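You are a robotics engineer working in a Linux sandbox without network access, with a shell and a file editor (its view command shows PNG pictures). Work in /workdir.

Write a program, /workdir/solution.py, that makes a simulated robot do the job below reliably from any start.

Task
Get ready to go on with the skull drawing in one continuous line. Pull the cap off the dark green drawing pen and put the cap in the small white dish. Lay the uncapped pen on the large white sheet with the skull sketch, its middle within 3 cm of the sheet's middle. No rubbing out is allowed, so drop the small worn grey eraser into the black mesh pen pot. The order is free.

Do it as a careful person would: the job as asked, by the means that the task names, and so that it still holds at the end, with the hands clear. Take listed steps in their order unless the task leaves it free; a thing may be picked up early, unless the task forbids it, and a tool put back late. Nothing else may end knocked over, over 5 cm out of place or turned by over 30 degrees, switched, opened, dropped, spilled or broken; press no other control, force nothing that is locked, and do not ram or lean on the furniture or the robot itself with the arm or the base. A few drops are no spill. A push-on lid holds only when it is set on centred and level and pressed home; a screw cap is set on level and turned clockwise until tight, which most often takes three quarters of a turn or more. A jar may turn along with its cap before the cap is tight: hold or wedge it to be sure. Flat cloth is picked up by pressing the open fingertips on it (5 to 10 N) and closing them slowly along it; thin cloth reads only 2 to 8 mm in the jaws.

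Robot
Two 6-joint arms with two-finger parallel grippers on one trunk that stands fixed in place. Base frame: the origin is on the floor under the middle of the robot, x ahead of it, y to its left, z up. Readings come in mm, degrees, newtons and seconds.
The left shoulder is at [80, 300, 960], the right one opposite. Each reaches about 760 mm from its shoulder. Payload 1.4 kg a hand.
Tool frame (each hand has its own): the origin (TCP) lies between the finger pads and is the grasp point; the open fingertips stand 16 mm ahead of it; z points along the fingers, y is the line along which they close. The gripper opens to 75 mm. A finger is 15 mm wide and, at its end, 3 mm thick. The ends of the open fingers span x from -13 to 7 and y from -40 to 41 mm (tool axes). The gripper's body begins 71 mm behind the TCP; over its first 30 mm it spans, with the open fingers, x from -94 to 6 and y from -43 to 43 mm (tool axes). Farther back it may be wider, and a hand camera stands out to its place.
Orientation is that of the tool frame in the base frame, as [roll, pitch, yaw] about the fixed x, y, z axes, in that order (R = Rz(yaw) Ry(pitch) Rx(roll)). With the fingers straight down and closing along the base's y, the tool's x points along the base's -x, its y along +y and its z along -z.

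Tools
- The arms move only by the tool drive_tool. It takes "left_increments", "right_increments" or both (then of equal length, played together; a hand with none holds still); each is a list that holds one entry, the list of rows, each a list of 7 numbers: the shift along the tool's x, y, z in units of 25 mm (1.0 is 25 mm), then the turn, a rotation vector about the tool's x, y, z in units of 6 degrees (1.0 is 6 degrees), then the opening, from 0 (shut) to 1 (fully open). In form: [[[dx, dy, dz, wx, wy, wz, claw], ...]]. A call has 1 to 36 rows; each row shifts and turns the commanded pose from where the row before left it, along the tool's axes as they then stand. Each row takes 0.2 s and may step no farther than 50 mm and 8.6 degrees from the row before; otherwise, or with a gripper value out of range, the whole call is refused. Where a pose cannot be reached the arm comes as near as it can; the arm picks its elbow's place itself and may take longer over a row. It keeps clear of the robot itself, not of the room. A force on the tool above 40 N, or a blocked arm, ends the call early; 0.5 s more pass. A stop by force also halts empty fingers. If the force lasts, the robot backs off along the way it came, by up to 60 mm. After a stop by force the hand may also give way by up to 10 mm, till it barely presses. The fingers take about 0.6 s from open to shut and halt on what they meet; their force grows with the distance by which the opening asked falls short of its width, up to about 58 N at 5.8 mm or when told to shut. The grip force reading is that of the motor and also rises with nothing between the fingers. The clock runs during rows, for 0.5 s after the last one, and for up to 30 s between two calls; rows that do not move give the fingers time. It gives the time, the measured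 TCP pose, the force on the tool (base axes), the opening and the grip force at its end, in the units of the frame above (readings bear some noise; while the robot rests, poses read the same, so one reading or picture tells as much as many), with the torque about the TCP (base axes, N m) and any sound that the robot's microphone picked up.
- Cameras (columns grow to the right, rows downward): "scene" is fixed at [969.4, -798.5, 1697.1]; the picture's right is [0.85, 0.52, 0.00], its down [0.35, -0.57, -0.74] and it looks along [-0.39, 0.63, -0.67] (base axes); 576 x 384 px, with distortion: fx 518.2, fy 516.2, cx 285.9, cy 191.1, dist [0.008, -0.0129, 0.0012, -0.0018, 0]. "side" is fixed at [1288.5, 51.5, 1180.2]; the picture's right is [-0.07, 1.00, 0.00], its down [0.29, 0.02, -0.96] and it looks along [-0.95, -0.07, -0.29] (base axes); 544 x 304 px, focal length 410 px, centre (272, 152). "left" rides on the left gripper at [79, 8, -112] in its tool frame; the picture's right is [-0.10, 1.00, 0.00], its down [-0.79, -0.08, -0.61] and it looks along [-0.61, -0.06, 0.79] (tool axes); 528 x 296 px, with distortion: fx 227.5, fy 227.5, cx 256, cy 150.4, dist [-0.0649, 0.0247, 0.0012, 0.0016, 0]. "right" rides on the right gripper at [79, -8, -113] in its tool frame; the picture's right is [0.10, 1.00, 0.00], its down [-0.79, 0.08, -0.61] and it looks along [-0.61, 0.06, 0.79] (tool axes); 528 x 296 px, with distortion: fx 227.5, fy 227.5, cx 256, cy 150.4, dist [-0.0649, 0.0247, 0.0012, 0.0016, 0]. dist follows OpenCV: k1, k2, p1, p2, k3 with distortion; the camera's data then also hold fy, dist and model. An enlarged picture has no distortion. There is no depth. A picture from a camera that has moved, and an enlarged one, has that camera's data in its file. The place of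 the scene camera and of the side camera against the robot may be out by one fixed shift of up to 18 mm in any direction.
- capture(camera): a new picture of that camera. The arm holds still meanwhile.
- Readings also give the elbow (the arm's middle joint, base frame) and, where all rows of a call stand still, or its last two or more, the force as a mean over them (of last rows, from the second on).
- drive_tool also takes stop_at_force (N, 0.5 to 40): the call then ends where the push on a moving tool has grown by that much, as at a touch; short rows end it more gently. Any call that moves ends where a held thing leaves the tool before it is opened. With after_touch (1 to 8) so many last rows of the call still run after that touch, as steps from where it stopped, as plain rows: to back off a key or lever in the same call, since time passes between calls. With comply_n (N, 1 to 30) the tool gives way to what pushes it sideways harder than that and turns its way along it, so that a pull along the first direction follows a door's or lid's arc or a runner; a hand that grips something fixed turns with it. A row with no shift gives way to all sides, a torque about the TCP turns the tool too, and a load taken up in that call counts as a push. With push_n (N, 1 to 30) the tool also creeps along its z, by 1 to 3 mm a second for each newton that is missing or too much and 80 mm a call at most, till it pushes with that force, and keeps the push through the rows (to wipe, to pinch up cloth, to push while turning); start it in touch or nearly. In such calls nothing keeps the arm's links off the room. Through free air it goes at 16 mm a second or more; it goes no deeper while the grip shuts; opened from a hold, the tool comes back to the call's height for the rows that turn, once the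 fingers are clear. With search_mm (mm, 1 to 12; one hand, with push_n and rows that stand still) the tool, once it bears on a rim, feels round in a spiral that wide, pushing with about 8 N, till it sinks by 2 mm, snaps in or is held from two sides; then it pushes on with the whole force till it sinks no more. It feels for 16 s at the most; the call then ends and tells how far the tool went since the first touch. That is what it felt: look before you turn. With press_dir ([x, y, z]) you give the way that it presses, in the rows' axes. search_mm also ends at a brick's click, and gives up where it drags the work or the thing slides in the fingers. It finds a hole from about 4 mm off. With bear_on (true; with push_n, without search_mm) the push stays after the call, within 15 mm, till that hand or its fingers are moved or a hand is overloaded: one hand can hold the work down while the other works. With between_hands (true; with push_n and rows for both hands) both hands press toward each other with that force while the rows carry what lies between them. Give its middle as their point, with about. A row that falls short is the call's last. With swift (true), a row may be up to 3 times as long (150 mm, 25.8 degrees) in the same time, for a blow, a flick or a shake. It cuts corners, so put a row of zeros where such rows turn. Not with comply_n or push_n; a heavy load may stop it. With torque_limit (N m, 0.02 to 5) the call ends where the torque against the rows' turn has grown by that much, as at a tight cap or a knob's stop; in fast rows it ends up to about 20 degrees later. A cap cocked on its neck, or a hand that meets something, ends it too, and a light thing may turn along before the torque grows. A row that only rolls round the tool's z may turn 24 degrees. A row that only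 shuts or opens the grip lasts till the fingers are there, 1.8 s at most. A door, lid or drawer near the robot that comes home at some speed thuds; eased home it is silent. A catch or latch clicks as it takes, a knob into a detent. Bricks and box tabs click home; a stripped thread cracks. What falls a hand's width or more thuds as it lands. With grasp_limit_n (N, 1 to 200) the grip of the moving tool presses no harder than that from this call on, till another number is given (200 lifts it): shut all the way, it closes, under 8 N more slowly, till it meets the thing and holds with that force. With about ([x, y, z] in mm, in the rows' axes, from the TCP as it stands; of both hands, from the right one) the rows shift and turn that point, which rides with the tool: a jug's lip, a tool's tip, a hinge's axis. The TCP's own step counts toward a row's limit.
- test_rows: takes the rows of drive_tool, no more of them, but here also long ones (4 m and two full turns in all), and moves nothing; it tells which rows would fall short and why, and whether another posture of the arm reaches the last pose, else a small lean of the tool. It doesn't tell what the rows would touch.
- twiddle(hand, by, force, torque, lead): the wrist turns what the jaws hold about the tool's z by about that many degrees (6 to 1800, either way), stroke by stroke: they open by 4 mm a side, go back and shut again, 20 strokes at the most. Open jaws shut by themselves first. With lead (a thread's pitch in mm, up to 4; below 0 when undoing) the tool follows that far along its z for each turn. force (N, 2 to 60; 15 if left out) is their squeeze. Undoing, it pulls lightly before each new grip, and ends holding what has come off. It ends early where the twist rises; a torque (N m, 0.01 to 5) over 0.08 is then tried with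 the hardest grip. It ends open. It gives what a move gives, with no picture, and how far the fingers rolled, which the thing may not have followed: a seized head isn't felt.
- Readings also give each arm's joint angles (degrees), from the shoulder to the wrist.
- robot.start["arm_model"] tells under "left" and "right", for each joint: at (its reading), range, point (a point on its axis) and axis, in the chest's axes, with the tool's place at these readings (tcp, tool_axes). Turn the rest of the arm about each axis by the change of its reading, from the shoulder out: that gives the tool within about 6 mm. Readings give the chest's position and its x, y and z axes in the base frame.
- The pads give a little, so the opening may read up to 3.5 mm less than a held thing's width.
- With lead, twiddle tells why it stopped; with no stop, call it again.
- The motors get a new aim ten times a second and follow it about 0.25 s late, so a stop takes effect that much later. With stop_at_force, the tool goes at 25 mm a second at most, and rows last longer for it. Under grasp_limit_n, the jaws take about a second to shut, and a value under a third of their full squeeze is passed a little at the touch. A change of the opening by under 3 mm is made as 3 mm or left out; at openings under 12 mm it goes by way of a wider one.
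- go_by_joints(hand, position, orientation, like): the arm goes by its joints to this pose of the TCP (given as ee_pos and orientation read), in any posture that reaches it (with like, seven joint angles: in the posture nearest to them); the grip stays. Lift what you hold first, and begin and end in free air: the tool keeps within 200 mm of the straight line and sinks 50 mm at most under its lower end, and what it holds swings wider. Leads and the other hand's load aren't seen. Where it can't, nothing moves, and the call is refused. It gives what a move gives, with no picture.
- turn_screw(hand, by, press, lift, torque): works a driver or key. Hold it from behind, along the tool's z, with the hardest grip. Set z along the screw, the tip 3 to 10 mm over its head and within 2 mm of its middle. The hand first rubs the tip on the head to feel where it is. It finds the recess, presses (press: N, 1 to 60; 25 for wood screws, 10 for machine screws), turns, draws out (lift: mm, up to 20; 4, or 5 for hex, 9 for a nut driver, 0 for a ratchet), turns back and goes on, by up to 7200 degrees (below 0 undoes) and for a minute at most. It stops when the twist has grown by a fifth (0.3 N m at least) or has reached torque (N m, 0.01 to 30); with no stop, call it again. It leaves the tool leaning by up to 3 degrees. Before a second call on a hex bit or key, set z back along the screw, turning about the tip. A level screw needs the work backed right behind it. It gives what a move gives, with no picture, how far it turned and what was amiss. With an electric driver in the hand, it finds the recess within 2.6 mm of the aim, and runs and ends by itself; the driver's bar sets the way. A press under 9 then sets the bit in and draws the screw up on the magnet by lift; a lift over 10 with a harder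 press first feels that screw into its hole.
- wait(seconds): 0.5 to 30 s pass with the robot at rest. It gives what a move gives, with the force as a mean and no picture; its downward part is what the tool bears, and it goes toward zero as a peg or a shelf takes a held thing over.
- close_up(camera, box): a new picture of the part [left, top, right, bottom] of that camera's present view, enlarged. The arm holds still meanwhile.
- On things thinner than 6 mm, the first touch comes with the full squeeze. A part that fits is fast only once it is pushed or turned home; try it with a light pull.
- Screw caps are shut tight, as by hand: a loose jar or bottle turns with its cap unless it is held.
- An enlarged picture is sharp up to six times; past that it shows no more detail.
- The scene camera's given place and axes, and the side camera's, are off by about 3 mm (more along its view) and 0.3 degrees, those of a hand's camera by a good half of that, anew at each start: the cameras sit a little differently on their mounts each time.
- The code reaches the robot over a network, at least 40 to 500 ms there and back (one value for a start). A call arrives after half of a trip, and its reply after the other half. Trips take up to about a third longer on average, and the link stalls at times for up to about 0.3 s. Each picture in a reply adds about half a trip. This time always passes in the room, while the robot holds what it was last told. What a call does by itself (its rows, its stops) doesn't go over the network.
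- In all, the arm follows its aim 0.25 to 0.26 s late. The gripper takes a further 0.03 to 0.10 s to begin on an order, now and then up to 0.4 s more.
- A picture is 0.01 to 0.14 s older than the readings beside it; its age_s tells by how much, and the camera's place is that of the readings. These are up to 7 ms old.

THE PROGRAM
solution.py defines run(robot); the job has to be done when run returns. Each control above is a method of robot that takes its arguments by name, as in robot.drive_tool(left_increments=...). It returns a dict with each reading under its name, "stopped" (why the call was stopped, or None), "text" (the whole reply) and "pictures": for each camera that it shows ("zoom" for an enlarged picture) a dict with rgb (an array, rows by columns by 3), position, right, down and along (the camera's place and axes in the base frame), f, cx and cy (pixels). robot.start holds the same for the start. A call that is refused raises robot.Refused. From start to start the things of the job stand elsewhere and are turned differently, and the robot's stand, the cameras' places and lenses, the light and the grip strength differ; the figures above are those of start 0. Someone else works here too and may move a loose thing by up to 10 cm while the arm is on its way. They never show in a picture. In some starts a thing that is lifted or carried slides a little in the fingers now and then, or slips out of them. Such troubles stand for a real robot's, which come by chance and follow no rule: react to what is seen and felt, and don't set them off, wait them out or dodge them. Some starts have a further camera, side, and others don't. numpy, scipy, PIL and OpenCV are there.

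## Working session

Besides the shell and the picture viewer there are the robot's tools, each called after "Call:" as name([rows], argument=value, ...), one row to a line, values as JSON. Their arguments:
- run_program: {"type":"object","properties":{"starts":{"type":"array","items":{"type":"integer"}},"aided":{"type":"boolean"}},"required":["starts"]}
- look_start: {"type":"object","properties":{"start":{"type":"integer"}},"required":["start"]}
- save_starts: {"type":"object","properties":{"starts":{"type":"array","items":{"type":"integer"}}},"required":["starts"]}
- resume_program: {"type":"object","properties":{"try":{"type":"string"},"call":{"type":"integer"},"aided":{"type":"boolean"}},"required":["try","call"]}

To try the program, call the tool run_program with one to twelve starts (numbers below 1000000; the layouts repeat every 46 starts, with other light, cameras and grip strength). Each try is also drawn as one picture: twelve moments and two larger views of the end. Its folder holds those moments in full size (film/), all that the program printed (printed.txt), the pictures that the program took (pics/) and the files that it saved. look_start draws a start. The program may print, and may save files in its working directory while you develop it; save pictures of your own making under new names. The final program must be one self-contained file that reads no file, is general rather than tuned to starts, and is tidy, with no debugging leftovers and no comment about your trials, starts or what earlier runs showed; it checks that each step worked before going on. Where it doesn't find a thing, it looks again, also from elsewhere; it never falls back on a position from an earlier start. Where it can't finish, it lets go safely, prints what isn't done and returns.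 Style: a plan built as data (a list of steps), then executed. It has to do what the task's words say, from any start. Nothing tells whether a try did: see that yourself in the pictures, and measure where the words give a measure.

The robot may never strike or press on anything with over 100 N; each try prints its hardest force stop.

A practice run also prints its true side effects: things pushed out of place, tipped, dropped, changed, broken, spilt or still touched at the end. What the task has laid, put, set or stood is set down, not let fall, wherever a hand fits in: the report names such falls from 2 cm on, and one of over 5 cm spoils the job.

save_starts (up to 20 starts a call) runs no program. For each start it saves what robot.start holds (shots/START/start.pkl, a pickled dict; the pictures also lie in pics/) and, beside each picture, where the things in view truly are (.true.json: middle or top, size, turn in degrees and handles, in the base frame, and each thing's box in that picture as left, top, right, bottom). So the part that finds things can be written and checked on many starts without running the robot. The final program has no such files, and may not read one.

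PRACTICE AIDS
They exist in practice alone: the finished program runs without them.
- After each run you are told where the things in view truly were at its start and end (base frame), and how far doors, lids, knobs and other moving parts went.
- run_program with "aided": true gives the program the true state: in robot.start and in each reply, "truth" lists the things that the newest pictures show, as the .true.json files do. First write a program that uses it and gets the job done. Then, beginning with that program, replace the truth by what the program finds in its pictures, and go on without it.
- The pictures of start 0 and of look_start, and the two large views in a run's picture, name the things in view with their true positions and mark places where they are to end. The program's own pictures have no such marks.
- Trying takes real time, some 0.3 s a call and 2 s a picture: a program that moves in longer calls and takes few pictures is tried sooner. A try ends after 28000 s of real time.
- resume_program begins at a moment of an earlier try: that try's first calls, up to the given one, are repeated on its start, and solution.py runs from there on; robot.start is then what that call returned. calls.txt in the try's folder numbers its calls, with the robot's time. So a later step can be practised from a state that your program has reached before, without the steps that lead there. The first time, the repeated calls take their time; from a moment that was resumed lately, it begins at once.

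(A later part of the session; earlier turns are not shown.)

View /tmp/a.png

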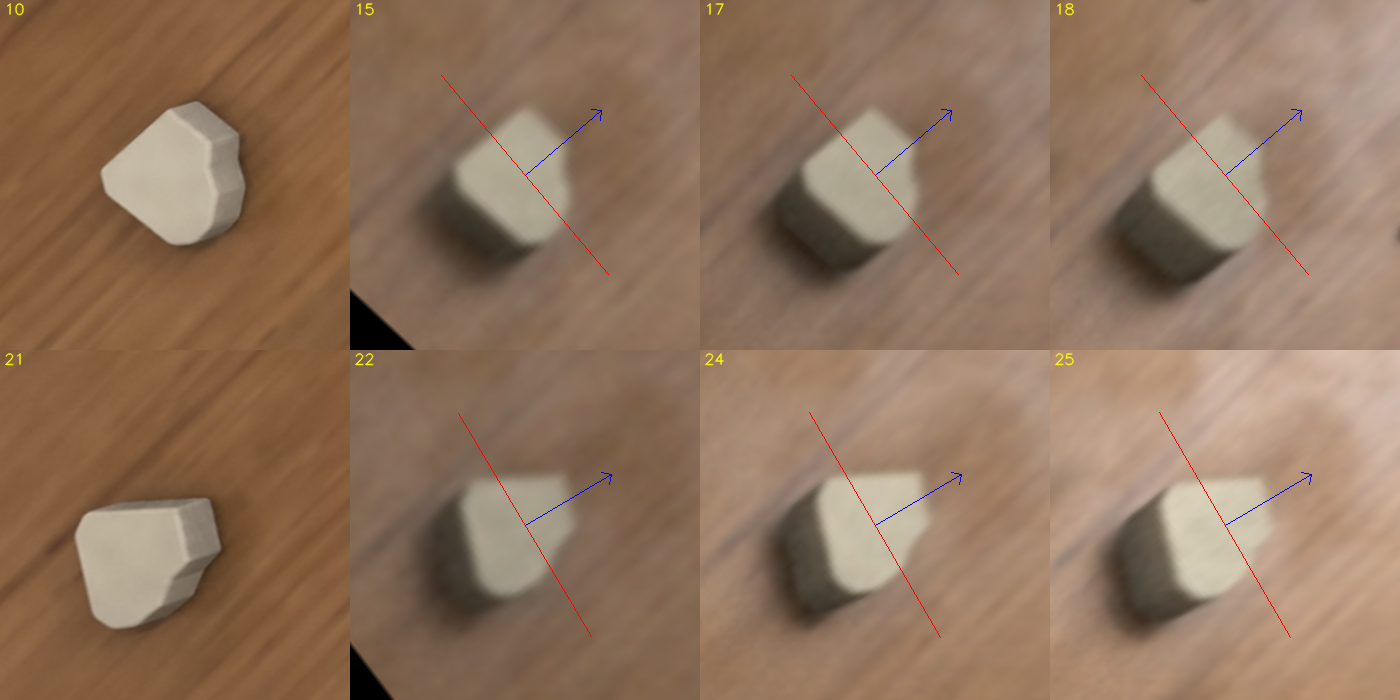

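```bash
cd /workdir; wc -l src/*.py; cat src/a_geometry.py src/b_vision.py
```

```text
  170 src/a_geometry.py
  314 src/b_vision.py
  207 src/c_arms.py
  337 src/d_hands.py
  390 src/e_job.py
 1418 total
"""Uncap the drawing pen, lay it on the sketch, put its cap in the dish, drop the eraser in the pot.

The scene camera finds the things and maps the grain of the desk. Each picture from a hand is
matched to that map, which tells where the hand truly is. Grasps and routes are chosen with a
model of the arms. PLAN, at the end of the file, lists the steps and the check that goes with each.

Lengths are in mm, angles in degrees, places in the robot's base frame.
"""

import collections
import contextlib
import copy
import itertools
from dataclasses import dataclass
from typing import Callable

import cv2
import numpy as np
from scipy.spatial import cKDTree
from scipy.spatial.transform import Rotation

DESK = 750.0
REGION = np.array([[110.0, -560.0], [960.0, 620.0]])
UP = np.array([0.0, 0.0, 1.0])


class Trouble(Exception):
    """Something did not go as planned, and the step has to be taken up afresh."""


# ---------------------------------------------------------------------------- geometry

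def ramp(value, zero, one):
    return np.clip((value - zero) / (one - zero), 0.0, 1.0)


def wrap(angle):
    return (np.asarray(angle) + 180.0) % 360.0 - 180.0


def length(vector):
    return np.linalg.norm(vector, axis=-1)


def direction(yaw):
    angle = np.radians(yaw)
    return np.stack([np.cos(angle), np.sin(angle), np.zeros_like(angle)], -1)


def turn(axis, angle):
    """Matrices that turn by the given angle or angles about one unit axis."""
    cross = np.cross(np.eye(3), axis)
    angle = np.radians(angle)[..., None, None]
    return np.eye(3) + np.sin(angle) * cross + (1 - np.cos(angle)) * (cross @ cross)


def turned(matrix, vector):
    return np.einsum("...ij,...j->...i", matrix, vector)


def inverse(matrix):
    return np.swapaxes(matrix, -1, -2)


def angle_about(axis, start, end):
    sine = np.cross(start, end) @ axis
    cosine = np.sum(start * end, -1) - (start @ axis) * (end @ axis)
    return np.degrees(np.arctan2(sine, cosine))


def rotation_vector(matrix):
    return np.degrees(Rotation.from_matrix(matrix).as_rotvec())


def tool_axes(heading, lean):
    """Fingers tipped from straight down toward the heading; the jaws close level, across it."""
    return turn(UP, heading) @ turn([0.0, 1.0, 0.0], 180.0 - np.asarray(lean))


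def combinations(*choices):
    return np.array(list(itertools.product(*choices)), float).T


def ring(radius, count=16):
    return radius * direction(np.arange(count) * 360.0 / count)


def disc(radius):
    return np.vstack([ring(r, round(4 * r)) for r in np.arange(1.0, radius, 1.5)])


def block(low, high, spacing=20.0):
    """Points on the faces of a box."""
    ticks = [np.linspace(a, b, int(abs(b - a) / spacing) + 2) for a, b in zip(low, high)]
    points = combinations(*ticks).T
    return points[np.any((points == low) | (points == high), axis=1)]


def sausage(start, end, radius):
    """Points round a link."""
    ball = combinations(*[(-1, 0, 1)] * 3).T
    ball = ball[length(ball) > 1.2]
    ball = radius * ball / length(ball)[:, None]
    return np.vstack([ball + at for at in np.linspace(start, end, int(length(end - start) / 50) + 2)])


def placed(points, spot, height=DESK):
    """Points of a thing's own frame, with the thing at spot = (x, y, yaw)."""
    return points @ turn(UP, spot[2]).T + [spot[0], spot[1], height]


# ---------------------------------------------------------------------------- the things

@dataclass
class Shape:
    parts: list           # convex point sets that make up the outline, standing on z = 0
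    colour: str           # the View's map in which it stands out
    middle: float         # height of its middle
    margin: float         # width of the band round it that must be of another colour
    wall: tuple = None    # a segment and its thickness, swept round the thing's axis
    lying: bool = False   # its axis is its own x, which runs from the nib to the cap
    match: float = 0.5    # how well a sighting must match
    seen: float = 0.6     # how much of it must be in sight where it is not expected

    @property
    def points(self):
        return np.vstack(self.parts)

    def gap(self, points, spot):
        """Distance from each point to the thing's surface."""
        x, y, z = np.moveaxis((points - [spot[0], spot[1], DESK]) @ turn(UP, spot[2]), -1, 0)
        a, b = (x, np.hypot(y, z - self.middle)) if self.lying else (np.hypot(x, y), z)
        (a0, b0), (a1, b1), thickness = self.wall
        da, db = a1 - a0, b1 - b0
        share = np.clip(((a - a0) * da + (b - b0) * db) / (da * da + db * db), 0, 1)
        return np.hypot(a - a0 - share * da, b - b0 - share * db) - thickness


def upright(*profile):
    return np.vstack([ring(radius) + height * UP for height, radius in profile])


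def lying(*profile):
    return np.vstack([ring(radius, 10)[:, [2, 0, 1]] + [x, 0, 6.3] for x, radius in profile])


def rim(radius, height):
    inner, outer = ring(radius - 3.5), ring(radius + 0.5)
    return [np.array([edge[i - k] + z * UP for edge in (inner, outer) for k in (0, 1)
                      for z in (height - 4, height)]) for i in range(len(inner))]


POT_HEIGHT = 98.0
SHEET_SIZE = np.array([416.0, 297.0])
NIB = lying((-65, 0.8), (-58, 2.3), (-45, 4.3), (-32, 5.0))
BARREL = lying((-31, 5.8), (37, 5.8))
SHAPES = {
    "capped pen": Shape([NIB, BARREL, lying((37, 6.6), (80.5, 6.4))],
                        "green", 6.3, 5, ((-62, 0), (75, 0), 6.5), True),
    "pen": Shape([NIB, BARREL, lying((37, 5.0), (64.5, 5.0))], "green", 6.0, 5, ((-62, 0), (60, 0), 6), True),
    "cap": Shape([lying((-22, 6.6), (22, 6.4))], "green", 6.5, 5, ((-16, 0), (16, 0), 7), True),
    "eraser": Shape([upright((6, 12.0), (8.5, 12.0))], "bright", 4.3, 7, ((0, 4), (10, 4), 5), seen=0.85),
    "dish": Shape([upright((0, 24), (12, 36), (26, 44.5), (29, 44.5))], "pale", 15, 13,
                  ((23, 2), (43, 27), 2.5), match=0.6, seen=0.85),
    "pot": Shape([upright((0, 39.5), (6, 39.5))] + rim(39.5, POT_HEIGHT), "dark", 49, 7,
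                 ((38.5, 0), (38.5, POT_HEIGHT - 2), 2), match=0.45, seen=0.85),
    "sheet": Shape([block([*-SHEET_SIZE / 2, 1], [*SHEET_SIZE / 2, 2], 500)], "pale", 1, 22, match=0.75, seen=0.4),
}


# ---------------------------------------------------------------------------- pictures

class View:
    """One picture, freed of distortion, with its camera and its colours set against the wood's."""

    def __init__(self, picture):
        self.position = np.array(picture["position"], float)
        axes = np.array([picture["right"], picture["down"], picture["along"]], float).T
        self.axes = Rotation.from_matrix(axes).as_matrix()
        self.focal = np.array([picture["f"], picture.get("fy") or picture["f"]])
        self.centre = np.array([picture["cx"], picture["cy"]]) - 0.5
        rgb = np.asarray(picture["rgb"], np.float32)
        self.size = rgb.shape[1::-1]
        self.clear = np.ones(rgb.shape[:2], np.float32)
        if picture.get("dist") is not None:
            lens = np.diag([*self.focal, 1.0])
            lens[:2, 2] = self.centre
            maps = cv2.initUndistortRectifyMap(lens, np.array(picture["dist"], float), None, lens,
                                               self.size, cv2.CV_32FC1)
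            rgb = np.clip(cv2.remap(rgb, *maps, cv2.INTER_CUBIC, borderMode=cv2.BORDER_REPLICATE), 0, 255)
            self.clear = cv2.remap(self.clear, *maps, cv2.INTER_NEAREST)
        self.tone = np.log(rgb @ np.float32([0.5, 1, 1]) + 10)
        red, green, blue = np.moveaxis(np.log(cv2.GaussianBlur(rgb, (0, 0), 0.7) + 4), -1, 0)
        warmth, redness = red - blue, red - green
        wood = (warmth > 0.5) & (redness > 0.17)
        if wood.mean() > 0.02:
            wood &= warmth > np.percentile(warmth[wood], 70) - 0.15
            norm = [np.median(channel[wood]) for channel in (warmth, redness, green)]
        else:
            norm = [np.median(warmth) + 0.74, np.median(redness) + 0.32, np.median(green) - 0.9]
        plain = (norm[0] - warmth) / 0.7
        light = green - norm[2]
        grey = ramp(norm[1] - redness, 0.11, 0.2)
        greenness = norm[1] - redness - 0.3 * plain
        inky = np.maximum(ramp(light, 0.45, 0.05), ramp(greenness, 0.06, 0.12))
        self.maps = {name: np.float32(value) for name, value in {
            "wood": (plain < 0.42) & (plain > -0.6) & (light > -1.1),
            "pale": grey * ramp(light, -1.0, -0.5),
            "bright": grey * ramp(light, -0.05, 0.3),
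            "dark": ramp(plain, 0.3, 0.65) * ramp(light, 0.45, 0.1),
            "green": np.maximum(ramp(plain, 0.35, 0.7) * inky, ramp(light, -0.95, -1.3)),
            "greenness": greenness * ramp(plain, 0.3, 0.6) * ramp(light, 0.7, 0.4),
        }.items()}

    def moved(self, position, axes):
        view = copy.copy(self)
        view.position, view.axes = position, axes
        return view

    def pixels(self, points):
        local = (points - self.position) @ self.axes
        depth = local[..., 2]
        return self.centre + self.focal * local[..., :2] / np.maximum(depth, 1.0)[..., None], depth

    def rays(self, pixels):
        flat = (pixels - self.centre) / self.focal
        return np.concatenate([flat, np.ones_like(flat[..., :1])], -1)

    def hit(self, rays, height=DESK):
        rays = rays @ self.axes.T
        return self.position + rays * (height - self.position[2]) / np.minimum(rays[..., 2:], -1e-3)

    def footprint(self, points):
        """How many mm of the desk one pixel covers at these points, the long way."""
        away = points - self.position
        return (away @ self.axes[:, 2]) / self.focal[0] * length(away) / np.maximum(-away[..., 2], 1.0)

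    def hide(self, parts, margin):
        """Mark what lies behind these convex point sets as not seen."""
        for part in parts:
            pixels, depth = self.pixels(part)
            if np.sum(depth > 20) > 2:
                hull = cv2.convexHull(np.int32(np.clip(pixels[depth > 20], -5000, 5000)))
                width = 2 * margin * self.focal[0] / np.median(depth[depth > 20])
                cv2.fillConvexPoly(self.clear, hull, 0)
                cv2.polylines(self.clear, [hull], True, 0, max(1, round(width)))

    def without(self, parts, margin):
        view = copy.copy(self)
        view.clear = self.clear.copy()
        view.hide(parts, margin)
        return view

    def sample(self, image, points):
        return cv2.remap(image, np.float32(self.pixels(points)[0]), None, cv2.INTER_LINEAR)

    def mean(self, colour, points):
        """Mean of a colour map at those of the points that are in sight."""
        values, clear = (self.sample(image, points[None]) for image in (self.maps[colour], self.clear))
        return np.sum(values * clear) / max(clear.sum(), 1)

    def from_above(self, images, low, high, step, height=DESK, coarsest=9.0):
        """The images laid out on a level plane (rows along y), and where they are seen."""
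        x, y = np.meshgrid(np.arange(low[0], high[0], step), np.arange(low[1], high[1], step))
        points = np.dstack([x, y, np.full_like(x, height)])
        pixels, depth = self.pixels(points)
        pixels = np.float32(pixels)
        seen = cv2.remap(self.clear, pixels, None, cv2.INTER_NEAREST)
        seen *= (depth > 20) & (self.footprint(points) < coarsest)
        return [cv2.remap(image, pixels, None, cv2.INTER_LINEAR) for image in images], seen

    def grain(self, low, high):
        """The wood's grain seen from above at 1 mm a pixel, and where there is any."""
        bare = cv2.erode(self.maps["wood"], np.ones((5, 5)))
        (tone, bare), seen = self.from_above([self.tone, bare], low, high, 1.0, coarsest=5.0)
        mask = np.float32(bare > 0.9) * seen

        def smooth(image, sigma):
            return cv2.GaussianBlur(image * mask, (0, 0), sigma) / (cv2.GaussianBlur(mask, (0, 0), sigma) + 1e-3)

        tone = tone - smooth(tone, 5.0)
        detail = smooth(tone, 1.2)
        return np.clip(detail / np.sqrt(smooth(detail * detail, 10.0) + 2e-5), -2, 2) * mask, mask


# ---------------------------------------------------------------------------- finding things

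NUDGE = 140.0             # how far from its last spot a thing is still taken for the same


@dataclass
class Sighting:
    spot: np.ndarray      # x, y, yaw
    match: float          # colour inside the outline less colour round it; 1 at best
    seen: float           # share of the outline that is in sight
    view: View


def fit_outline(view, name, spot):
    """Move the thing's outline from spot to where it suits the picture best."""
    shape = SHAPES[name]
    points, splits = shape.points, np.cumsum([len(part) for part in shape.parts])[:-1]
    pixels, depth = view.pixels(placed(points, spot))
    low, high = pixels.min(0), pixels.max(0)
    if depth.min() < 25 or np.any(high < 0) or np.any(low > view.size):
        return Sighting(spot, 0.0, 0.0, view)
    per_mm = view.focal[0] / depth.mean()
    border = (2 * shape.margin + 12) * per_mm
    zoom = min(230 / (np.max(high - low) + 2 * border), 1.6 / per_mm)
    low = low - border
    size = np.int32((high + border - low) * zoom) + 1
    crop = np.c_[zoom * np.eye(2), -zoom * low]
    clear = cv2.warpAffine(view.clear, crop, size).ravel() > 0.5
    colour = cv2.warpAffine(view.maps[shape.colour], crop, size).ravel()
    band = max(2, round(2 * shape.margin * per_mm * zoom))

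    def rate(at):
        corners = np.int32((view.pixels(placed(points, at))[0] - low) * zoom * 16)
        hulls = [cv2.convexHull(part) for part in np.split(corners, splits)]
        label = np.zeros(size[::-1], np.uint8)
        cv2.polylines(label, hulls, True, 1, band, cv2.LINE_8, 4)
        for hull in hulls:
            cv2.fillConvexPoly(label, hull, 2, cv2.LINE_8, 4)
        around, inside = label.ravel() == 1, label.ravel() == 2
        seen = [np.sum(zone & clear) / max(zone.sum(), 1) for zone in (inside, around)]
        if min(seen) < 0.2:
            return Sighting(at, 0.0, 0.0, view)
        return Sighting(at, colour[inside & clear].mean() - colour[around & clear].mean(), np.mean(seen), view)

    best = rate(np.array(spot, float))
    if not best.seen:
        return best
    radius = length(points[:, :2]).max()
    for step in shape.margin * np.array([1.2, 0.6, 0.3, 0.15, 0.07]):
        ahead = direction(best.spot[2])
        moves = [ahead, np.cross(UP, ahead)]
        if shape.lying or name == "sheet":
            moves.append(np.degrees(UP / radius))
        for _ in range(5):
            before = best
            for move, sign in itertools.product(moves, (1, -1)):
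                best = max(best, rate(best.spot + sign * step * move), key=lambda s: s.match)
            if best is before:
                break
    return best


def round_seeds(view, colour, radius, height, count=3):
    """Places where a disc of this colour stands out from what is round it."""
    step = min(4.0, radius / 6)
    (image,), seen = view.from_above([view.maps[colour]], *REGION, step, DESK + height)
    ticks = np.arange(-1.7 * radius // step, 1.7 * radius // step + 2) * step
    apart = np.hypot(*np.meshgrid(ticks, ticks)) / radius
    disc, band = apart < 0.9, (apart > 1.2) & (apart < 1.7)
    score = cv2.filter2D((image - 0.5) * seen, -1, np.float32(disc / disc.sum() - band / band.sum()))
    seeds = []
    for _ in range(count):
        _, value, _, at = cv2.minMaxLoc(score)
        if value > 0.25:
            seeds.append(np.r_[REGION[0] + step * np.array(at), 0.0])
        cv2.circle(score, at, round(1.5 * radius / step), 0, -1)
    return seeds


def rod_seeds(view, name):
    """Ways to lay the pen or its cap over each green streak."""
    sigma = np.clip(view.focal[0] / (view.position[2] - DESK), 0.6, 2.0)
    greenness = cv2.GaussianBlur(view.maps["greenness"] * view.clear, (0, 0), sigma)
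    (image,), seen = view.from_above([greenness], *REGION, 1.5, DESK + 6)
    mask = cv2.morphologyEx(np.uint8(image * seen > 0.055), cv2.MORPH_CLOSE, np.ones((5, 5)))
    count, labels, stats, _ = cv2.connectedComponentsWithStats(mask)
    ends = SHAPES[name].points[:, 0].min(), SHAPES[name].points[:, 0].max()
    seeds = []
    for label in sorted(range(1, count), key=lambda k: -stats[k, cv2.CC_STAT_AREA])[:5]:
        points = REGION[0] + 1.5 * np.argwhere(labels == label)[:, ::-1]
        if len(points) < 50:
            continue
        middle = points.mean(0)
        axes = np.linalg.svd(points - middle, full_matrices=False)[2]
        along, across = axes @ (points - middle).T
        if across.std() > 8 or not 0.3 < np.ptp(along) / (ends[1] - ends[0]) < 2.2:
            continue
        for sign in (1,) if name == "cap" else (1, -1):
            yaw = np.degrees(np.arctan2(*(sign * axes[0])[::-1]))
            shifts = [(sign * along).min() - ends[0], (sign * along).max() - ends[1]]
            for shift in shifts if np.ptp(shifts) > 25 else [np.mean(shifts)]:
                seeds.append(np.r_[middle + shift * sign * axes[0], yaw])
    return seeds


def sheet_seeds(view):
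    """Ways to lay the sheet into the corners of the largest white patch."""
    (image,), seen = view.from_above([view.maps["bright"]], *REGION, 4.0)
    mask = cv2.morphologyEx(np.uint8(image * seen > 0.5), cv2.MORPH_OPEN, np.ones((7, 7)))
    outlines = cv2.findContours(mask, cv2.RETR_EXTERNAL, cv2.CHAIN_APPROX_SIMPLE)[0]
    if not outlines:
        return []
    outline = cv2.approxPolyDP(max(outlines, key=cv2.contourArea), 3, True)
    corners = np.c_[REGION[0] + 4.0 * outline[:, 0], np.zeros(len(outline))]
    seeds = []
    for start, end in zip(corners, np.roll(corners, -1, 0)):
        if length(end - start) < 150:
            continue
        along = (end - start) / length(end - start)
        inward = np.cross(UP, along) * np.sign(np.cross(along, corners.mean(0) - start)[2])
        yaw = np.degrees(np.arctan2(along[1], along[0]))
        for (side, depth), extra in ((SHEET_SIZE, 0), (SHEET_SIZE[::-1], 90)):
            for middle in (start + along * side / 2, end - along * side / 2):
                seed = middle + inward * depth / 2 + (yaw + extra) * UP
                if all(length(seed[:2] - other[:2]) > 25 for other in seeds):
                    seeds.append(seed)
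    return seeds


def seeds_for(view, name):
    if SHAPES[name].lying:
        return rod_seeds(view, name)
    if name == "sheet":
        return sheet_seeds(view)
    return round_seeds(view, *{"eraser": ("bright", 12, 7), "dish": ("bright", 43, 24), "pot": ("dark", 39, 4)}[name])


def convincing(name, sighting):
    view, spot, shape = sighting.view, sighting.spot, SHAPES[name]
    if sighting.seen < 0.4 or sighting.match < shape.match:
        return False
    if shape.lying:
        (first, _), (last, _), _ = shape.wall
        back = combinations(np.linspace(max(first, -30), last, 12), (-2, 0, 2), [shape.middle + 3]).T
        return view.mean("greenness", placed(back, spot)) > 0.045
    if name == "eraser":
        return (view.mean("bright", placed(ring(5) + 8 * UP, spot)) > 0.6
                and view.mean("wood", placed(ring(30), spot)) > 0.45)
    return True


def find_in(view, name, last=None, within=None):
    """The best sighting of a thing in one picture, or None; with within, only one so close to its last spot."""
    def near(spot):
        return (last is not None and length(spot[:2] - last[:2]) < (within or NUDGE)
                and not (within and name.endswith("pen") and abs(wrap(spot[2] - last[2])) > 90))

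    def good(sighting):
        return convincing(name, sighting) and (near(sighting.spot) or not within and sighting.seen > SHAPES[name].seen)

    sightings = [] if last is None else [fit_outline(view, name, last)]
    if not (sightings and sightings[0].match > 0.75 and good(sightings[0])):
        sightings += [fit_outline(view, name, seed) for seed in seeds_for(view, name) if near(seed) or not within]
    return max(filter(good, sightings), key=lambda s: s.match + 0.3 * s.seen, default=None)


def shows_place(view, name, spot):
    """Whether the view would show the thing well if it were at spot."""
    return fit_outline(view, name, spot).seen > 0.7


def rod_length(sighting):
    """How many mm the dark green runs on, unbroken, along a pen's axis."""
    view, reach = sighting.view, 130
    strip = combinations(range(-reach, reach + 1), (-2, -1, 0, 1, 2), [6.3]).T
    green = view.sample(view.maps["green"], placed(strip, sighting.spot).reshape(-1, 5, 3)).max(1) > 0.5
    gaps = np.flatnonzero(np.convolve(green, np.ones(5), "same") == 0)
    return gaps[gaps >= reach].min(initial=2 * reach) - gaps[gaps <= reach].max(initial=0) - 5


def eraser_outline(sighting):
    """The edge of the eraser's top face about its middle, or None where the view is too poor."""
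    view, middle = sighting.view, sighting.spot[:2]
    if sighting.seen < 0.9 or view.footprint(np.r_[middle, DESK]) > 1.7:
        return None
    (image,), _ = view.from_above([view.maps["bright"]], middle - 20, middle + 20, 0.5, DESK + 8.5)
    outlines = cv2.findContours(np.uint8(image > 0.6), cv2.RETR_EXTERNAL, cv2.CHAIN_APPROX_NONE)[0]
    return max(outlines, key=cv2.contourArea)[:, 0] * 0.5 - 20 if outlines else None


def shows_eraser(pot):
    """Whether something light lies on the pot's dark floor."""
    return pot.view.mean("bright", placed(disc(35) + 8 * UP, pot.spot)) > 0.012


def shows_cap(dish):
    """Whether something dark green shows through the dish's rim."""
    opening = placed(disc(38) + 28 * UP, dish.spot)
    return dish.view.mean("green", opening) > 0.07 and dish.view.mean("greenness", opening) > 0.005
```

```bash
cd /workdir; cat src/c_arms.py src/d_hands.py
```

```text
# ---------------------------------------------------------------------------- a model of the arms

FULL_OPENING = 75.0
NIP = np.array([0.0, 0.0, 11.0])
TIPS = np.array([[-6.5, 0.0, 16.0], [6.5, 0.0, 16.0]])
FINGER = {"depth": (-71, -55, -34, -16, 0, 16), "back": (-94, -94, -58, -40, -23, -6.5),
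          "thickness": (29, 29, 19, 12, 7, 3)}
BODY = [block((-94, -43, -101), (6.5, 43, -71)), block((-94, -30, -200), (-15, 30, -101))]
CAMERA = block((69, -18, -123), (90, 18, -101))
CROSSBAR = np.array([[-150.0, -435.0, 795.0], [165.0, 435.0, 880.0]])


def fingers(opening):
    """Both fingers, cut into convex slices, in the tool's frame."""
    cuts = []
    for depth in np.linspace(-71, 16, 11):
        back, thickness = (np.interp(depth, FINGER["depth"], FINGER[key]) for key in ("back", "thickness"))
        cuts.append(combinations(np.linspace(back, 6.5, 5), (opening / 2, opening / 2 + thickness), [depth]).T)
    return [np.vstack(pair) * [1, side, 1] for pair in zip(cuts, cuts[1:]) for side in (1, -1)]


def carried(points, position, axes):
    """Points of the tool's frame, with the tool at one or many poses."""
    return position[..., None, :] + points @ inverse(axes)


def holding_pose(way, floor):
    """The tool's pose at a thing, with the fingertips at the height floor.

    A way is the thing's spot (x, y, yaw) and a grip: the hand's heading against the thing's yaw,
    its lean, and the place along the thing where the jaws close. Many ways stand in columns.
    """
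    x, y, yaw, facing, lean, along = way
    axes = tool_axes(yaw + facing, lean)
    position = np.stack([x, y, 0 * x], -1) + np.asarray(along)[..., None] * direction(yaw) - axes @ NIP
    position[..., 2] = floor - (axes[..., 2, :] @ TIPS.T).min(-1)
    return position, axes


class Linkage:
    """One arm's six joints: a swing, three parallel hinges, a tilt and a roll."""

    def __init__(self, model, chest):
        used = np.flatnonzero(length(np.array(model["axis"])) > 0.5)
        self.rest, self.limits, axes = (np.array(model[key], float)[used] for key in ("at", "range", "axis"))
        self.axes = axes / length(axes)[:, None]
        self.points = np.array(model["point"])[used] + chest
        self.tcp = np.array(model["tcp"]) + chest
        self.tool = Rotation.from_matrix(np.array(model["tool_axes"]).T).as_matrix()
        self.wrist = self.points[4] + self.axes[4] * ((self.points[5] - self.points[4]) @ self.axes[4])
        self.upper, self.fore = np.diff(self.points[1:4], axis=0)
        self.bend = angle_about(self.axes[1], self.upper, self.fore)
        self.limits[2, 0] = self.rest[2] - self.bend + 18.0

    def chain(self, joints):
        """Where each joint and the tool are, and the tool's axes."""
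        matrix, places = np.eye(3), [self.points[0]]
        links = np.diff([*self.points, self.tcp], axis=0)
        for axis, link, angle in zip(self.axes, links, np.moveaxis(joints - self.rest, -1, 0)):
            matrix = matrix @ turn(axis, angle)
            places.append(places[-1] + matrix @ link)
        return places, matrix @ self.tool

    def pose(self, joints):
        places, axes = self.chain(joints)
        return places[-1], axes

    def joints(self, position, axes):
        """The angles for one or many poses; the elbow comes out straight where the arm is too short."""
        swing_axis, hinge, _, _, tilt_axis, roll_axis = self.axes
        base, shoulder, _, knuckle = self.points[:4]
        whole = axes @ self.tool.T
        wrist = position + whole @ (self.wrist - self.tcp)
        swing = angle_about(swing_axis, self.wrist - base, wrist - base)
        back = turn(swing_axis, -swing)
        whole, wrist = back @ whole, turned(back, wrist - base) + base
        pointing = whole @ roll_axis
        tilt = np.degrees(np.arcsin(np.clip(pointing @ hinge, -1, 1)) - np.arcsin(roll_axis @ hinge))
        tilt = tilt * np.sign(np.cross(tilt_axis, roll_axis) @ hinge)
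        pitch = angle_about(hinge, turn(tilt_axis, tilt) @ roll_axis, pointing)
        left_over = inverse(turn(hinge, pitch) @ turn(tilt_axis, tilt)) @ whole
        roll = angle_about(roll_axis, tilt_axis, left_over @ tilt_axis)
        reach = wrist + turn(hinge, pitch) @ (knuckle - self.wrist) - shoulder
        upper, fore = length(self.upper), length(self.fore)
        cosine = np.clip((length(reach) ** 2 - upper ** 2 - fore ** 2) / (2 * upper * fore), -1, 1)
        bend = np.degrees(np.arccos(cosine)) - self.bend
        lift = angle_about(hinge, self.upper + turn(hinge, bend) @ self.fore, reach)
        return self.rest + np.stack([swing, lift, bend, pitch - lift - bend, tilt, roll], -1)

    def within_limits(self, position, axes):
        return np.clip(self.joints(position, axes), self.limits[:, 0] + 4, self.limits[:, 1] - 4)

    def strain(self, joints):
        """A cost that grows as joints near their ends, and is infinite at them."""
        room = np.minimum(joints - self.limits[:, 0], self.limits[:, 1] - joints)
        return np.where(room.min(-1) > 6, np.sum(ramp(room, 36, 6) ** 2, -1) * 4, np.inf)

    def between(self, start, end, stride):
        """Postures from start (left out) to end, one for each row of a call."""
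        position, axes = self.pose(np.linspace(start, end, 21))
        pace = max(length(np.diff(position, axis=0)).max() / stride,
                   length(rotation_vector(inverse(axes[:-1]) @ axes[1:])).max() / 6.5)
        return np.linspace(start, end, int(20 * pace) + 2)[1:]


# ---------------------------------------------------------------------------- where the hands truly are

class Calibration:
    """A Kalman filter for the scene camera's shift (3 numbers) and each arm's joint errors (6).

    The map of the grain stays as the scene camera drew it; to_map and from_map allow for the shift.
    """

    def __init__(self, eye):
        self.eye = np.array(eye, float)
        self.state = np.zeros(15)
        self.spread = np.diag([9.0] * 3 + [1.8] * 12) ** 2
        self.postures = {}
        self.grain = self.bare = None

    def draw_map(self, views):
        total = weight = 1e-6
        for view in views:
            grain, mask = view.moved(self.eye, view.axes).grain(*REGION)
            share = np.float32(view.focal[0] / 500) ** 3
            total, weight = total + share * grain, weight + share * mask
        self.grain, self.bare = total / weight, weight > 0.01

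    def scale(self, state):
        return 1 + state[2] / (self.eye[2] - DESK)

    def from_map(self, xy, state):
        return self.eye[:2] + state[:2] + (xy - self.eye[:2]) * self.scale(state)

    def to_map(self, xy, state):
        return self.eye[:2] + (xy - self.eye[:2] - state[:2]) / self.scale(state)

    @staticmethod
    def corrected(view, hand, joints, state):
        """A hand's view, moved from where the joint readings put it to where the state puts it."""
        (read, read_axes), (true, true_axes) = map(hand.linkage.pose, (joints, joints + state[hand.slot]))
        change = true_axes @ read_axes.T
        return view.moved(true + change @ (view.position - read), change @ view.axes)

    def matches(self, view, state, half, search):
        """Rays to patches of grain in a view, and where the map has the same patches."""
        view = view.moved(np.r_[self.to_map(view.position[:2], state),
                                DESK + (view.position[2] - DESK) / self.scale(state)], view.axes)
        ahead = view.position[:2] + 200 * view.axes[:2, 2]
        low, high = np.clip(np.round([ahead - 320, ahead + 320]), *REGION)
        grain, mask = view.grain(low, high)
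        wide = half + search
        known = np.pad(self.grain, wide)
        points, found = [], []
        for y, x in itertools.product(*(range(half, size - half, half) for size in grain.shape)):
            patch = np.s_[y - half:y + half, x - half:x + half]
            left, top = np.int32(low - REGION[0]) + (x, y)
            if mask[patch].mean() < 0.8 or not self.bare[top, left]:
                continue
            score = cv2.matchTemplate(known[top:top + 2 * wide, left:left + 2 * wide], grain[patch], cv2.TM_CCORR)
            _, best, _, (i, j) = cv2.minMaxLoc(score)
            if 0 < i < 2 * search and 0 < j < 2 * search:
                before, after = score[[j, j - 1], [i - 1, i]], score[[j, j + 1], [i + 1, i]]
                points.append(np.r_[low + (x, y), DESK])
                found.append(low + (x + i, y + j) - search + (after - before) / (4 * best - 2 * (before + after) + 1e-6))
        points = np.reshape(points, (-1, 3))
        return view.rays(view.pixels(points)[0]), np.reshape(found, (-1, 2)), np.maximum(view.footprint(points) / 2, 1)

    def update(self, view, hand, joints):
        """Learn from a hand's picture taken at these joint readings; False where its grain isn't known."""
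        spread = self.spread.copy()
        travel = np.abs(joints - self.postures.get(hand.name, joints)).max()
        spread[hand.slot, hand.slot] += np.eye(6) * np.interp(travel, (0, 40), (0.1, 0.4)) ** 2
        prior, state = np.linalg.inv(spread), self.state
        chance = np.random.default_rng(0)
        for half, search, tolerance in ((20, 45, 4.0), (20, 15, 3.0), (14, 6, 2.0)):
            rays, found, blur = self.matches(self.corrected(view, hand, joints, state), state, half, search)
            if len(rays) < 8:
                return False

            def misses(at):
                seen = self.corrected(view, hand, joints, at).hit(rays)[:, :2]
                return (seen - self.from_map(found, at)) / blur[:, None]

            def solve(chosen, noise):
                rows = slopes[chosen].reshape(-1, 15) / noise
                weight = prior + rows.T @ rows
                pull = prior @ (self.state - state) - rows.T @ miss[chosen].ravel() / noise
                return np.linalg.solve(weight, pull), weight

            def merit(step):
                change = state + step - self.state
                return np.sum(length(miss + slopes @ step) < tolerance) - 0.1 * change @ prior @ change

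            miss = misses(state)
            slopes = np.stack([(misses(state + 0.01 * unit) - miss) / 0.01 for unit in np.eye(15)], -1)
            step = max((solve(chance.choice(len(rays), 3, replace=False), 1.0)[0] for _ in range(300)), key=merit)
            for _ in range(2):
                agree = length(miss + slopes @ step) < tolerance
                step, weight = solve(agree, max(1.0, 0.2 * np.sqrt(agree.sum())))
            state = state + step
        if agree.sum() < max(12, 0.4 * len(rays)):
            return False
        self.state, self.spread, self.postures[hand.name] = state, np.linalg.inv(weight), joints
        return True


# ---------------------------------------------------------------------------- moving a hand

HOVER = 40.0
RELEASE = 12.0
LIFT_OFF = ((0, 6), (0, 20), (0, HOVER))


@dataclass
class Load:
    name: str
    grip: np.ndarray      # facing, lean, along
    width: float          # what the jaws read when they took it

    @property
    def points(self):
        position, axes = holding_pose(np.r_[0.0, 0.0, 0.0, self.grip], 0.0)
        return (SHAPES[self.name].points[::2] - position) @ axes


class Hand:
    """One arm. Poses and joint angles are the true ones, as far as the calibration knows them."""

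    def __init__(self, desk, name, slot):
        self.desk, self.name, self.slot = desk, name, slot
        self.linkage = Linkage(desk.reading["arm_model"][name], desk.reading["chest position"])
        self.side = np.sign(self.linkage.points[0][1])
        self.rest = np.array([300.0, 480.0 * self.side, DESK + 200])
        self.opening = FULL_OPENING
        self.aim = self.read_joints
        self.load = None

    @property
    def other(self):
        return next(hand for hand in self.desk.hands if hand is not self)

    @property
    def width(self):
        return self.desk.reading[f"{self.name}_gripper_width"]

    @property
    def read_joints(self):
        position, orientation = (self.desk.reading[f"{self.name}_{key}"] for key in ("ee_pos", "orientation"))
        axes = Rotation.from_euler("xyz", orientation, degrees=True).as_matrix()
        return self.linkage.joints(np.array(position), axes)

    @property
    def joints(self):
        return self.read_joints + self.desk.calibration.state[self.slot]

    @property
    def pose(self):
        return self.linkage.pose(self.joints)

    @property
    def lag(self):
        """From where the TCP is to where it is told to be."""
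        return self.linkage.pose(self.aim)[0] - self.linkage.pose(self.read_joints)[0]

    @property
    def parked(self):
        return length(self.pose[0] - self.rest) < 50

    def parts(self):
        """The hand and its arm as convex point sets in the base frame."""
        places, axes = self.linkage.chain(self.joints)
        links = [sausage(start, end, 45) for start, end in zip(places[1:5], places[2:6])]
        return [carried(part, places[-1], axes) for part in [*fingers(self.width), *BODY, CAMERA]] + links

    def room(self, position, axes, opening, ignore, load=None):
        """At each pose, the hand's distance from the things and the robot, and its height over the desk."""
        shape = [np.unique(np.vstack(fingers(opening)), axis=0), *BODY, CAMERA] + ([load.points] if load else [])
        points = carried(np.vstack(shape), position, axes)
        gaps = [length(points - np.clip(points, *CROSSBAR))]
        gaps += [SHAPES[name].gap(points, spot) for name, spot in self.desk.spots.items()
                 if SHAPES[name].wall and name not in ignore]
        if self.other.name not in ignore:
            gaps.append(cKDTree(np.vstack(self.other.parts())).query(points, distance_upper_bound=60)[0])
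        return np.min(gaps, (0, -1)), points[..., 2].min(-1) - DESK

    def strain(self, ways, floor):
        """The joints' cost of each way of standing at a thing, and of hovering over it."""
        position, axes = holding_pose(ways, floor)
        return sum(self.linkage.strain(self.linkage.joints(position + rise * UP, axes)) for rise in (0, HOVER))

    def detour(self, ways, floor):
        """A small cost for the distance that the joints have to go."""
        return length(self.linkage.joints(*holding_pose(ways, floor)) - self.joints) / 80

    def rate(self, ways, floor, opening, ignore, extra, load=None, sweep=LIFT_OFF):
        """The cost of each way. For the likeliest, the room counts at each (back, up) of the sweep."""
        rough = self.strain(ways, floor) + extra
        best = np.argsort(rough)[:min(300, np.isfinite(rough).sum())]
        cost = np.full(len(rough), np.inf)
        if len(best):
            position, axes = holding_pose(ways[:, best], floor)
            ahead = direction(ways[2, best] + ways[3, best])
            room = np.min([self.room(position - back * ahead + up * UP, axes, opening, ignore, load)[0]
                           for back, up in sweep], 0)
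            cost[best] = np.where(room > 2, rough[best] + 12 * ramp(room, 22, 2) ** 2, np.inf)
        return cost

    def rows(self, path, keep_lag):
        """Rows for a path of joint angles. The lag of the arm behind its aim is kept, or else let go."""
        lag = np.linspace(1, float(keep_lag), len(path) + 1)[:, None] * (self.aim - self.read_joints)
        aims = np.vstack([self.joints, path]) - self.desk.calibration.state[self.slot] + lag
        self.aim = aims[-1]
        position, axes = self.linkage.pose(aims)
        shifts = turned(inverse(axes[:-1]), np.diff(position, axis=0)) / 25
        turns = rotation_vector(inverse(axes[:-1]) @ axes[1:]) / 6
        return np.c_[shifts, turns, np.full(len(shifts), self.opening / FULL_OPENING)].tolist()

    def line(self, position, axes, count):
        return np.linspace(self.joints, self.linkage.joints(position, axes), count + 1)[1:]

    def move(self, position, axes, keep_lag=True):
        path = self.linkage.between(self.joints, self.linkage.joints(position, axes), 12)
        self.desk.drive({self: path}, keep_lag)

    def settle(self, position, axes):
        """Make up for the friction that leaves the soft arm beside its aim; it may stay above it."""
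        for _ in range(3):
            at, at_axes = self.pose
            if length((position - at)[:2]) < 2.5 and length(rotation_vector(at_axes.T @ axes)) < 1.5:
                return
            self.move(np.r_[position[:2], min(position[2], at[2])], axes)

    def rise(self, height):
        """Go straight up till the TCP is about this high over the desk."""
        position, axes = self.pose
        if position[2] < DESK + height - 8:
            self.move(np.r_[position[:2], DESK + height + 5], axes, keep_lag=False)

    def travel(self, position, axes):
        """Go to a pose by the lowest route that keeps clear of everything."""
        ends, routes = [self.pose, (position, axes)], []
        for level in (0, 75, 110, 145, 180, 220):
            raised = [(np.r_[at[:2], max(at[2], DESK + level)], at_axes) for at, at_axes in ends]
            stops = [self.joints] + [self.linkage.within_limits(*pose) for pose in (*raised, ends[1])]
            path = np.vstack([stops[0]] + [self.linkage.between(start, end, 20 if self.load else 35)
                                           for start, end in zip(stops, stops[1:]) if length(end - start) > 0.1])
            routes.append((self.shortfall(path), path))
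            if routes[-1][0] <= 0:
                break
        shortfall, path = min(routes, key=lambda route: route[0])
        if not np.isfinite(shortfall):
            raise Trouble(f"the {self.name} hand has no clear route")
        if len(path) > 1:
            self.desk.drive({self: path[1:]}, keep_lag=False)

    def shortfall(self, path):
        """By how much a path comes too close to anything; less room will do near ends that have little."""
        position, axes = self.linkage.pose(path)
        gone = np.r_[0, np.cumsum(length(np.diff(position[:, :2], axis=0)))]
        ignore = [self.load.name] if self.load else []
        worst = 0.0
        for room, wanted in zip(self.room(position, axes, self.width, ignore, self.load), (30, 24)):
            if room.min() < min(6, room[0] - 3, room[-1] - 3):
                return np.inf
            needed = np.minimum(room[0] + gone / 6, room[-1] + (gone[-1] - gone) / 6) - 4
            worst = max(worst, np.max(np.minimum(needed, wanted) - room))
        return worst

    def sink(self, position, axes, touch=True):
        """Go the last bit straight down, in short steps, till the hand no longer follows."""
        self.settle(position + 14 * UP, axes)
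        self.move(position - 2 * UP, axes)
        stalls = 0
        while touch:
            at, at_axes = self.pose
            self.move(at - 5 * UP, at_axes)
            stalled = at[2] - self.pose[0][2] < 1.8
            if stalled and at[2] < position[2] + 6:
                return
            stalls += stalled
            if stalls > 3 or self.pose[0][2] < position[2] - 12:
                raise Trouble(f"the {self.name} hand finds no surface where it should touch one")

    def set_jaws(self, opening, rows=1, **options):
        self.opening = min(opening, FULL_OPENING)
        widths = np.linspace(np.clip(self.width, 0, FULL_OPENING), self.opening, rows + 1)[1:]
        steps = [[0.0] * 6 + [float(width / FULL_OPENING)] for width in widths]
        self.desk.call("drive_tool", **{f"{self.name}_increments": [steps]}, **options)

    def release(self):
        """Take the press off, then open slowly and no wider than need be."""
        self.load = None
        if self.lag[2] < -6:
            self.move(self.pose[0] - (self.lag[2] + 2) * UP, self.pose[1])
        self.set_jaws(self.width + RELEASE, rows=4)

    def park(self):
        """Stand off to the side, out of the scene camera's way; a hand with a load stays where it is."""
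        if not (self.load or self.parked):
            self.rise(HOVER + 20)
            self.travel(self.rest, tool_axes(30 * self.side, 0))


# ---------------------------------------------------------------------------- looking

LOOKOUTS = ((330, 260, 0), (330, 60, -20), (450, 120, -20), (450, 300, 10), (260, 260, -70))


class Desk:
    """The robot at its desk: its readings, its pictures, and where it has seen the things."""

    def __init__(self, robot):
        self.robot = robot
        self.reading = dict(robot.start)
        self.camera = View(robot.start["pictures"]["scene"])
        self.calibration = Calibration(self.camera.position)
        self.hands = [Hand(self, "left", slice(3, 9)), Hand(self, "right", slice(9, 15))]
        self.spots = {}

    def call(self, control, **arguments):
        try:
            reply = getattr(self.robot, control)(**arguments)
        except self.robot.Refused as refusal:
            raise Trouble(f"{control} was refused: {refusal}") from refusal
        self.reading.update(reply)
        return reply

    def drive(self, paths, keep_lag):
        """Play paths of joint angles, one for each hand that moves, and see that the loads are kept."""
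        rows = {f"{hand.name}_increments": hand.rows(path, keep_lag) for hand, path in paths.items()}
        try:
            for first in range(0, max(map(len, rows.values())), 36):
                reply = self.call("drive_tool", **{key: [value[first:first + 36]] for key, value in rows.items()})
                lost = [hand for hand in self.hands if hand.load and hand.width < 0.6 * hand.load.width]
                for hand in lost:
                    hand.load = None
                if set(lost) & set(paths):
                    raise Trouble("it slipped out of the fingers")
                if reply["stopped"]:
                    raise Trouble(f"a move was stopped: {reply['stopped']}")
        except Trouble:
            for hand in paths:
                hand.aim = hand.read_joints
            raise

    def scene_view(self, points=None):
        """A picture from the scene camera, enlarged to these points if any are given."""
        shift = self.calibration.state[:3]
        if points is None:
            view = View(self.call("capture", camera="scene")["pictures"]["scene"])
        else:
            pixels = self.camera.pixels(points - shift)[0]
            size = np.array(self.camera.size, float)
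            half = size / 2 * np.clip(np.max(np.ptp(pixels, axis=0) / size), 1 / 6, 1)
            middle = np.clip((pixels.min(0) + pixels.max(0)) / 2, half, size - half)
            box = np.r_[middle - half, middle + half].tolist()
            view = View(self.call("close_up", camera="scene", box=box)["pictures"]["zoom"])
        view.position += shift
        for hand in self.hands:
            view.hide(hand.parts(), 8)
        return view

    def close_view(self, name, spot):
        points = placed(SHAPES[name].points, spot)
        return self.scene_view(np.vstack([points + offset for offset in ring(55, 4)]))

    def tiles(self):
        """Four enlarged pictures that cover the desk."""
        middles = REGION.mean(0) + combinations((-165, 130), (-210, 190)).T
        return [self.scene_view(block([*middle - 170, DESK], [*middle + 170, DESK], 500)) for middle in middles]

    def hand_view(self, hand):
        """A picture from a hand, which also brings the calibration up to date."""
        picture = self.call("capture", camera=hand.name)["pictures"][hand.name]
        return self.learn_from(View(picture), hand, hand.read_joints)

    def learn_from(self, view, hand, joints):
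        calibration, before = self.calibration, self.calibration.state
        view.hide([carried(part, *hand.linkage.pose(joints)) for part in fingers(hand.width) + BODY], 2)
        calibration.corrected(view, hand, joints, before).hide(hand.other.parts(), 6)
        if calibration.update(view, hand, joints):
            for spot in self.spots.values():
                spot[:2] = calibration.from_map(calibration.to_map(spot[:2], before), calibration.state)
        return calibration.corrected(view, hand, joints, calibration.state)

    def search_views(self):
        """Ever more thorough looks at the desk."""
        yield self.scene_view()
        for hand in self.hands:
            hand.park()
        yield self.scene_view()
        yield from self.tiles()
        for hand in self.hands:
            if not (hand.load or hand.other.load):
                for x, y, heading in LOOKOUTS:
                    hand.travel(np.array([x, y * hand.side, DESK + 170]), tool_axes(heading * hand.side, 0))
                    yield self.hand_view(hand)
                hand.park()

    def sight(self, name, view, last, within=None):
        """Like find_in, but what shows in or through the pot's mesh doesn't count."""
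        if name != "pot" and "pot" in self.spots:
            view = view.without([placed(SHAPES["pot"].points, self.spots["pot"])], 2)
        return find_in(view, name, last, within)

    def find(self, name, views=()):
        """Look for a thing in the views given, then in more and more, and note where it is."""
        for view in itertools.chain(views, self.search_views()):
            sighting = self.sight(name, view, self.spots.get(name))
            if sighting and name != "sheet":
                closer = self.close_view(name, sighting.spot)
                if shows_place(closer, name, sighting.spot):
                    sighting = self.sight(name, closer, sighting.spot)
            if sighting:
                self.spots[name] = sighting.spot
                return sighting
        self.spots.pop(name, None)
        raise Trouble(f"the {name} is nowhere to be seen")

    def follow(self, name, view, within):
        """Note where a thing is, if the view shows it at or near its last place."""
        sighting = self.sight(name, view, self.spots[name], within)
        if sighting:
            self.spots[name] = sighting.spot
        return sighting

    def watch(self, name, hand=None, widely=False):
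        """Keep track of a thing, and widely of all the others too.

        An empty hand sees what it is about to take better than the scene camera does.
        """
        close = hand and self.hand_view(hand)
        seen = close and not hand.load and self.follow(name, close, 35)
        if seen and not widely:
            return
        scene = self.scene_view()
        seen = seen or self.follow(name, scene, NUDGE) or close and self.follow(name, close, 35)
        for other in sorted(self.spots.keys() - {name}) if widely else ():
            self.follow(other, scene, NUDGE)
        if not seen and any(view and shows_place(view, name, self.spots[name]) for view in (close, scene)):
            raise Trouble(f"the {name} is no longer where it was")
```

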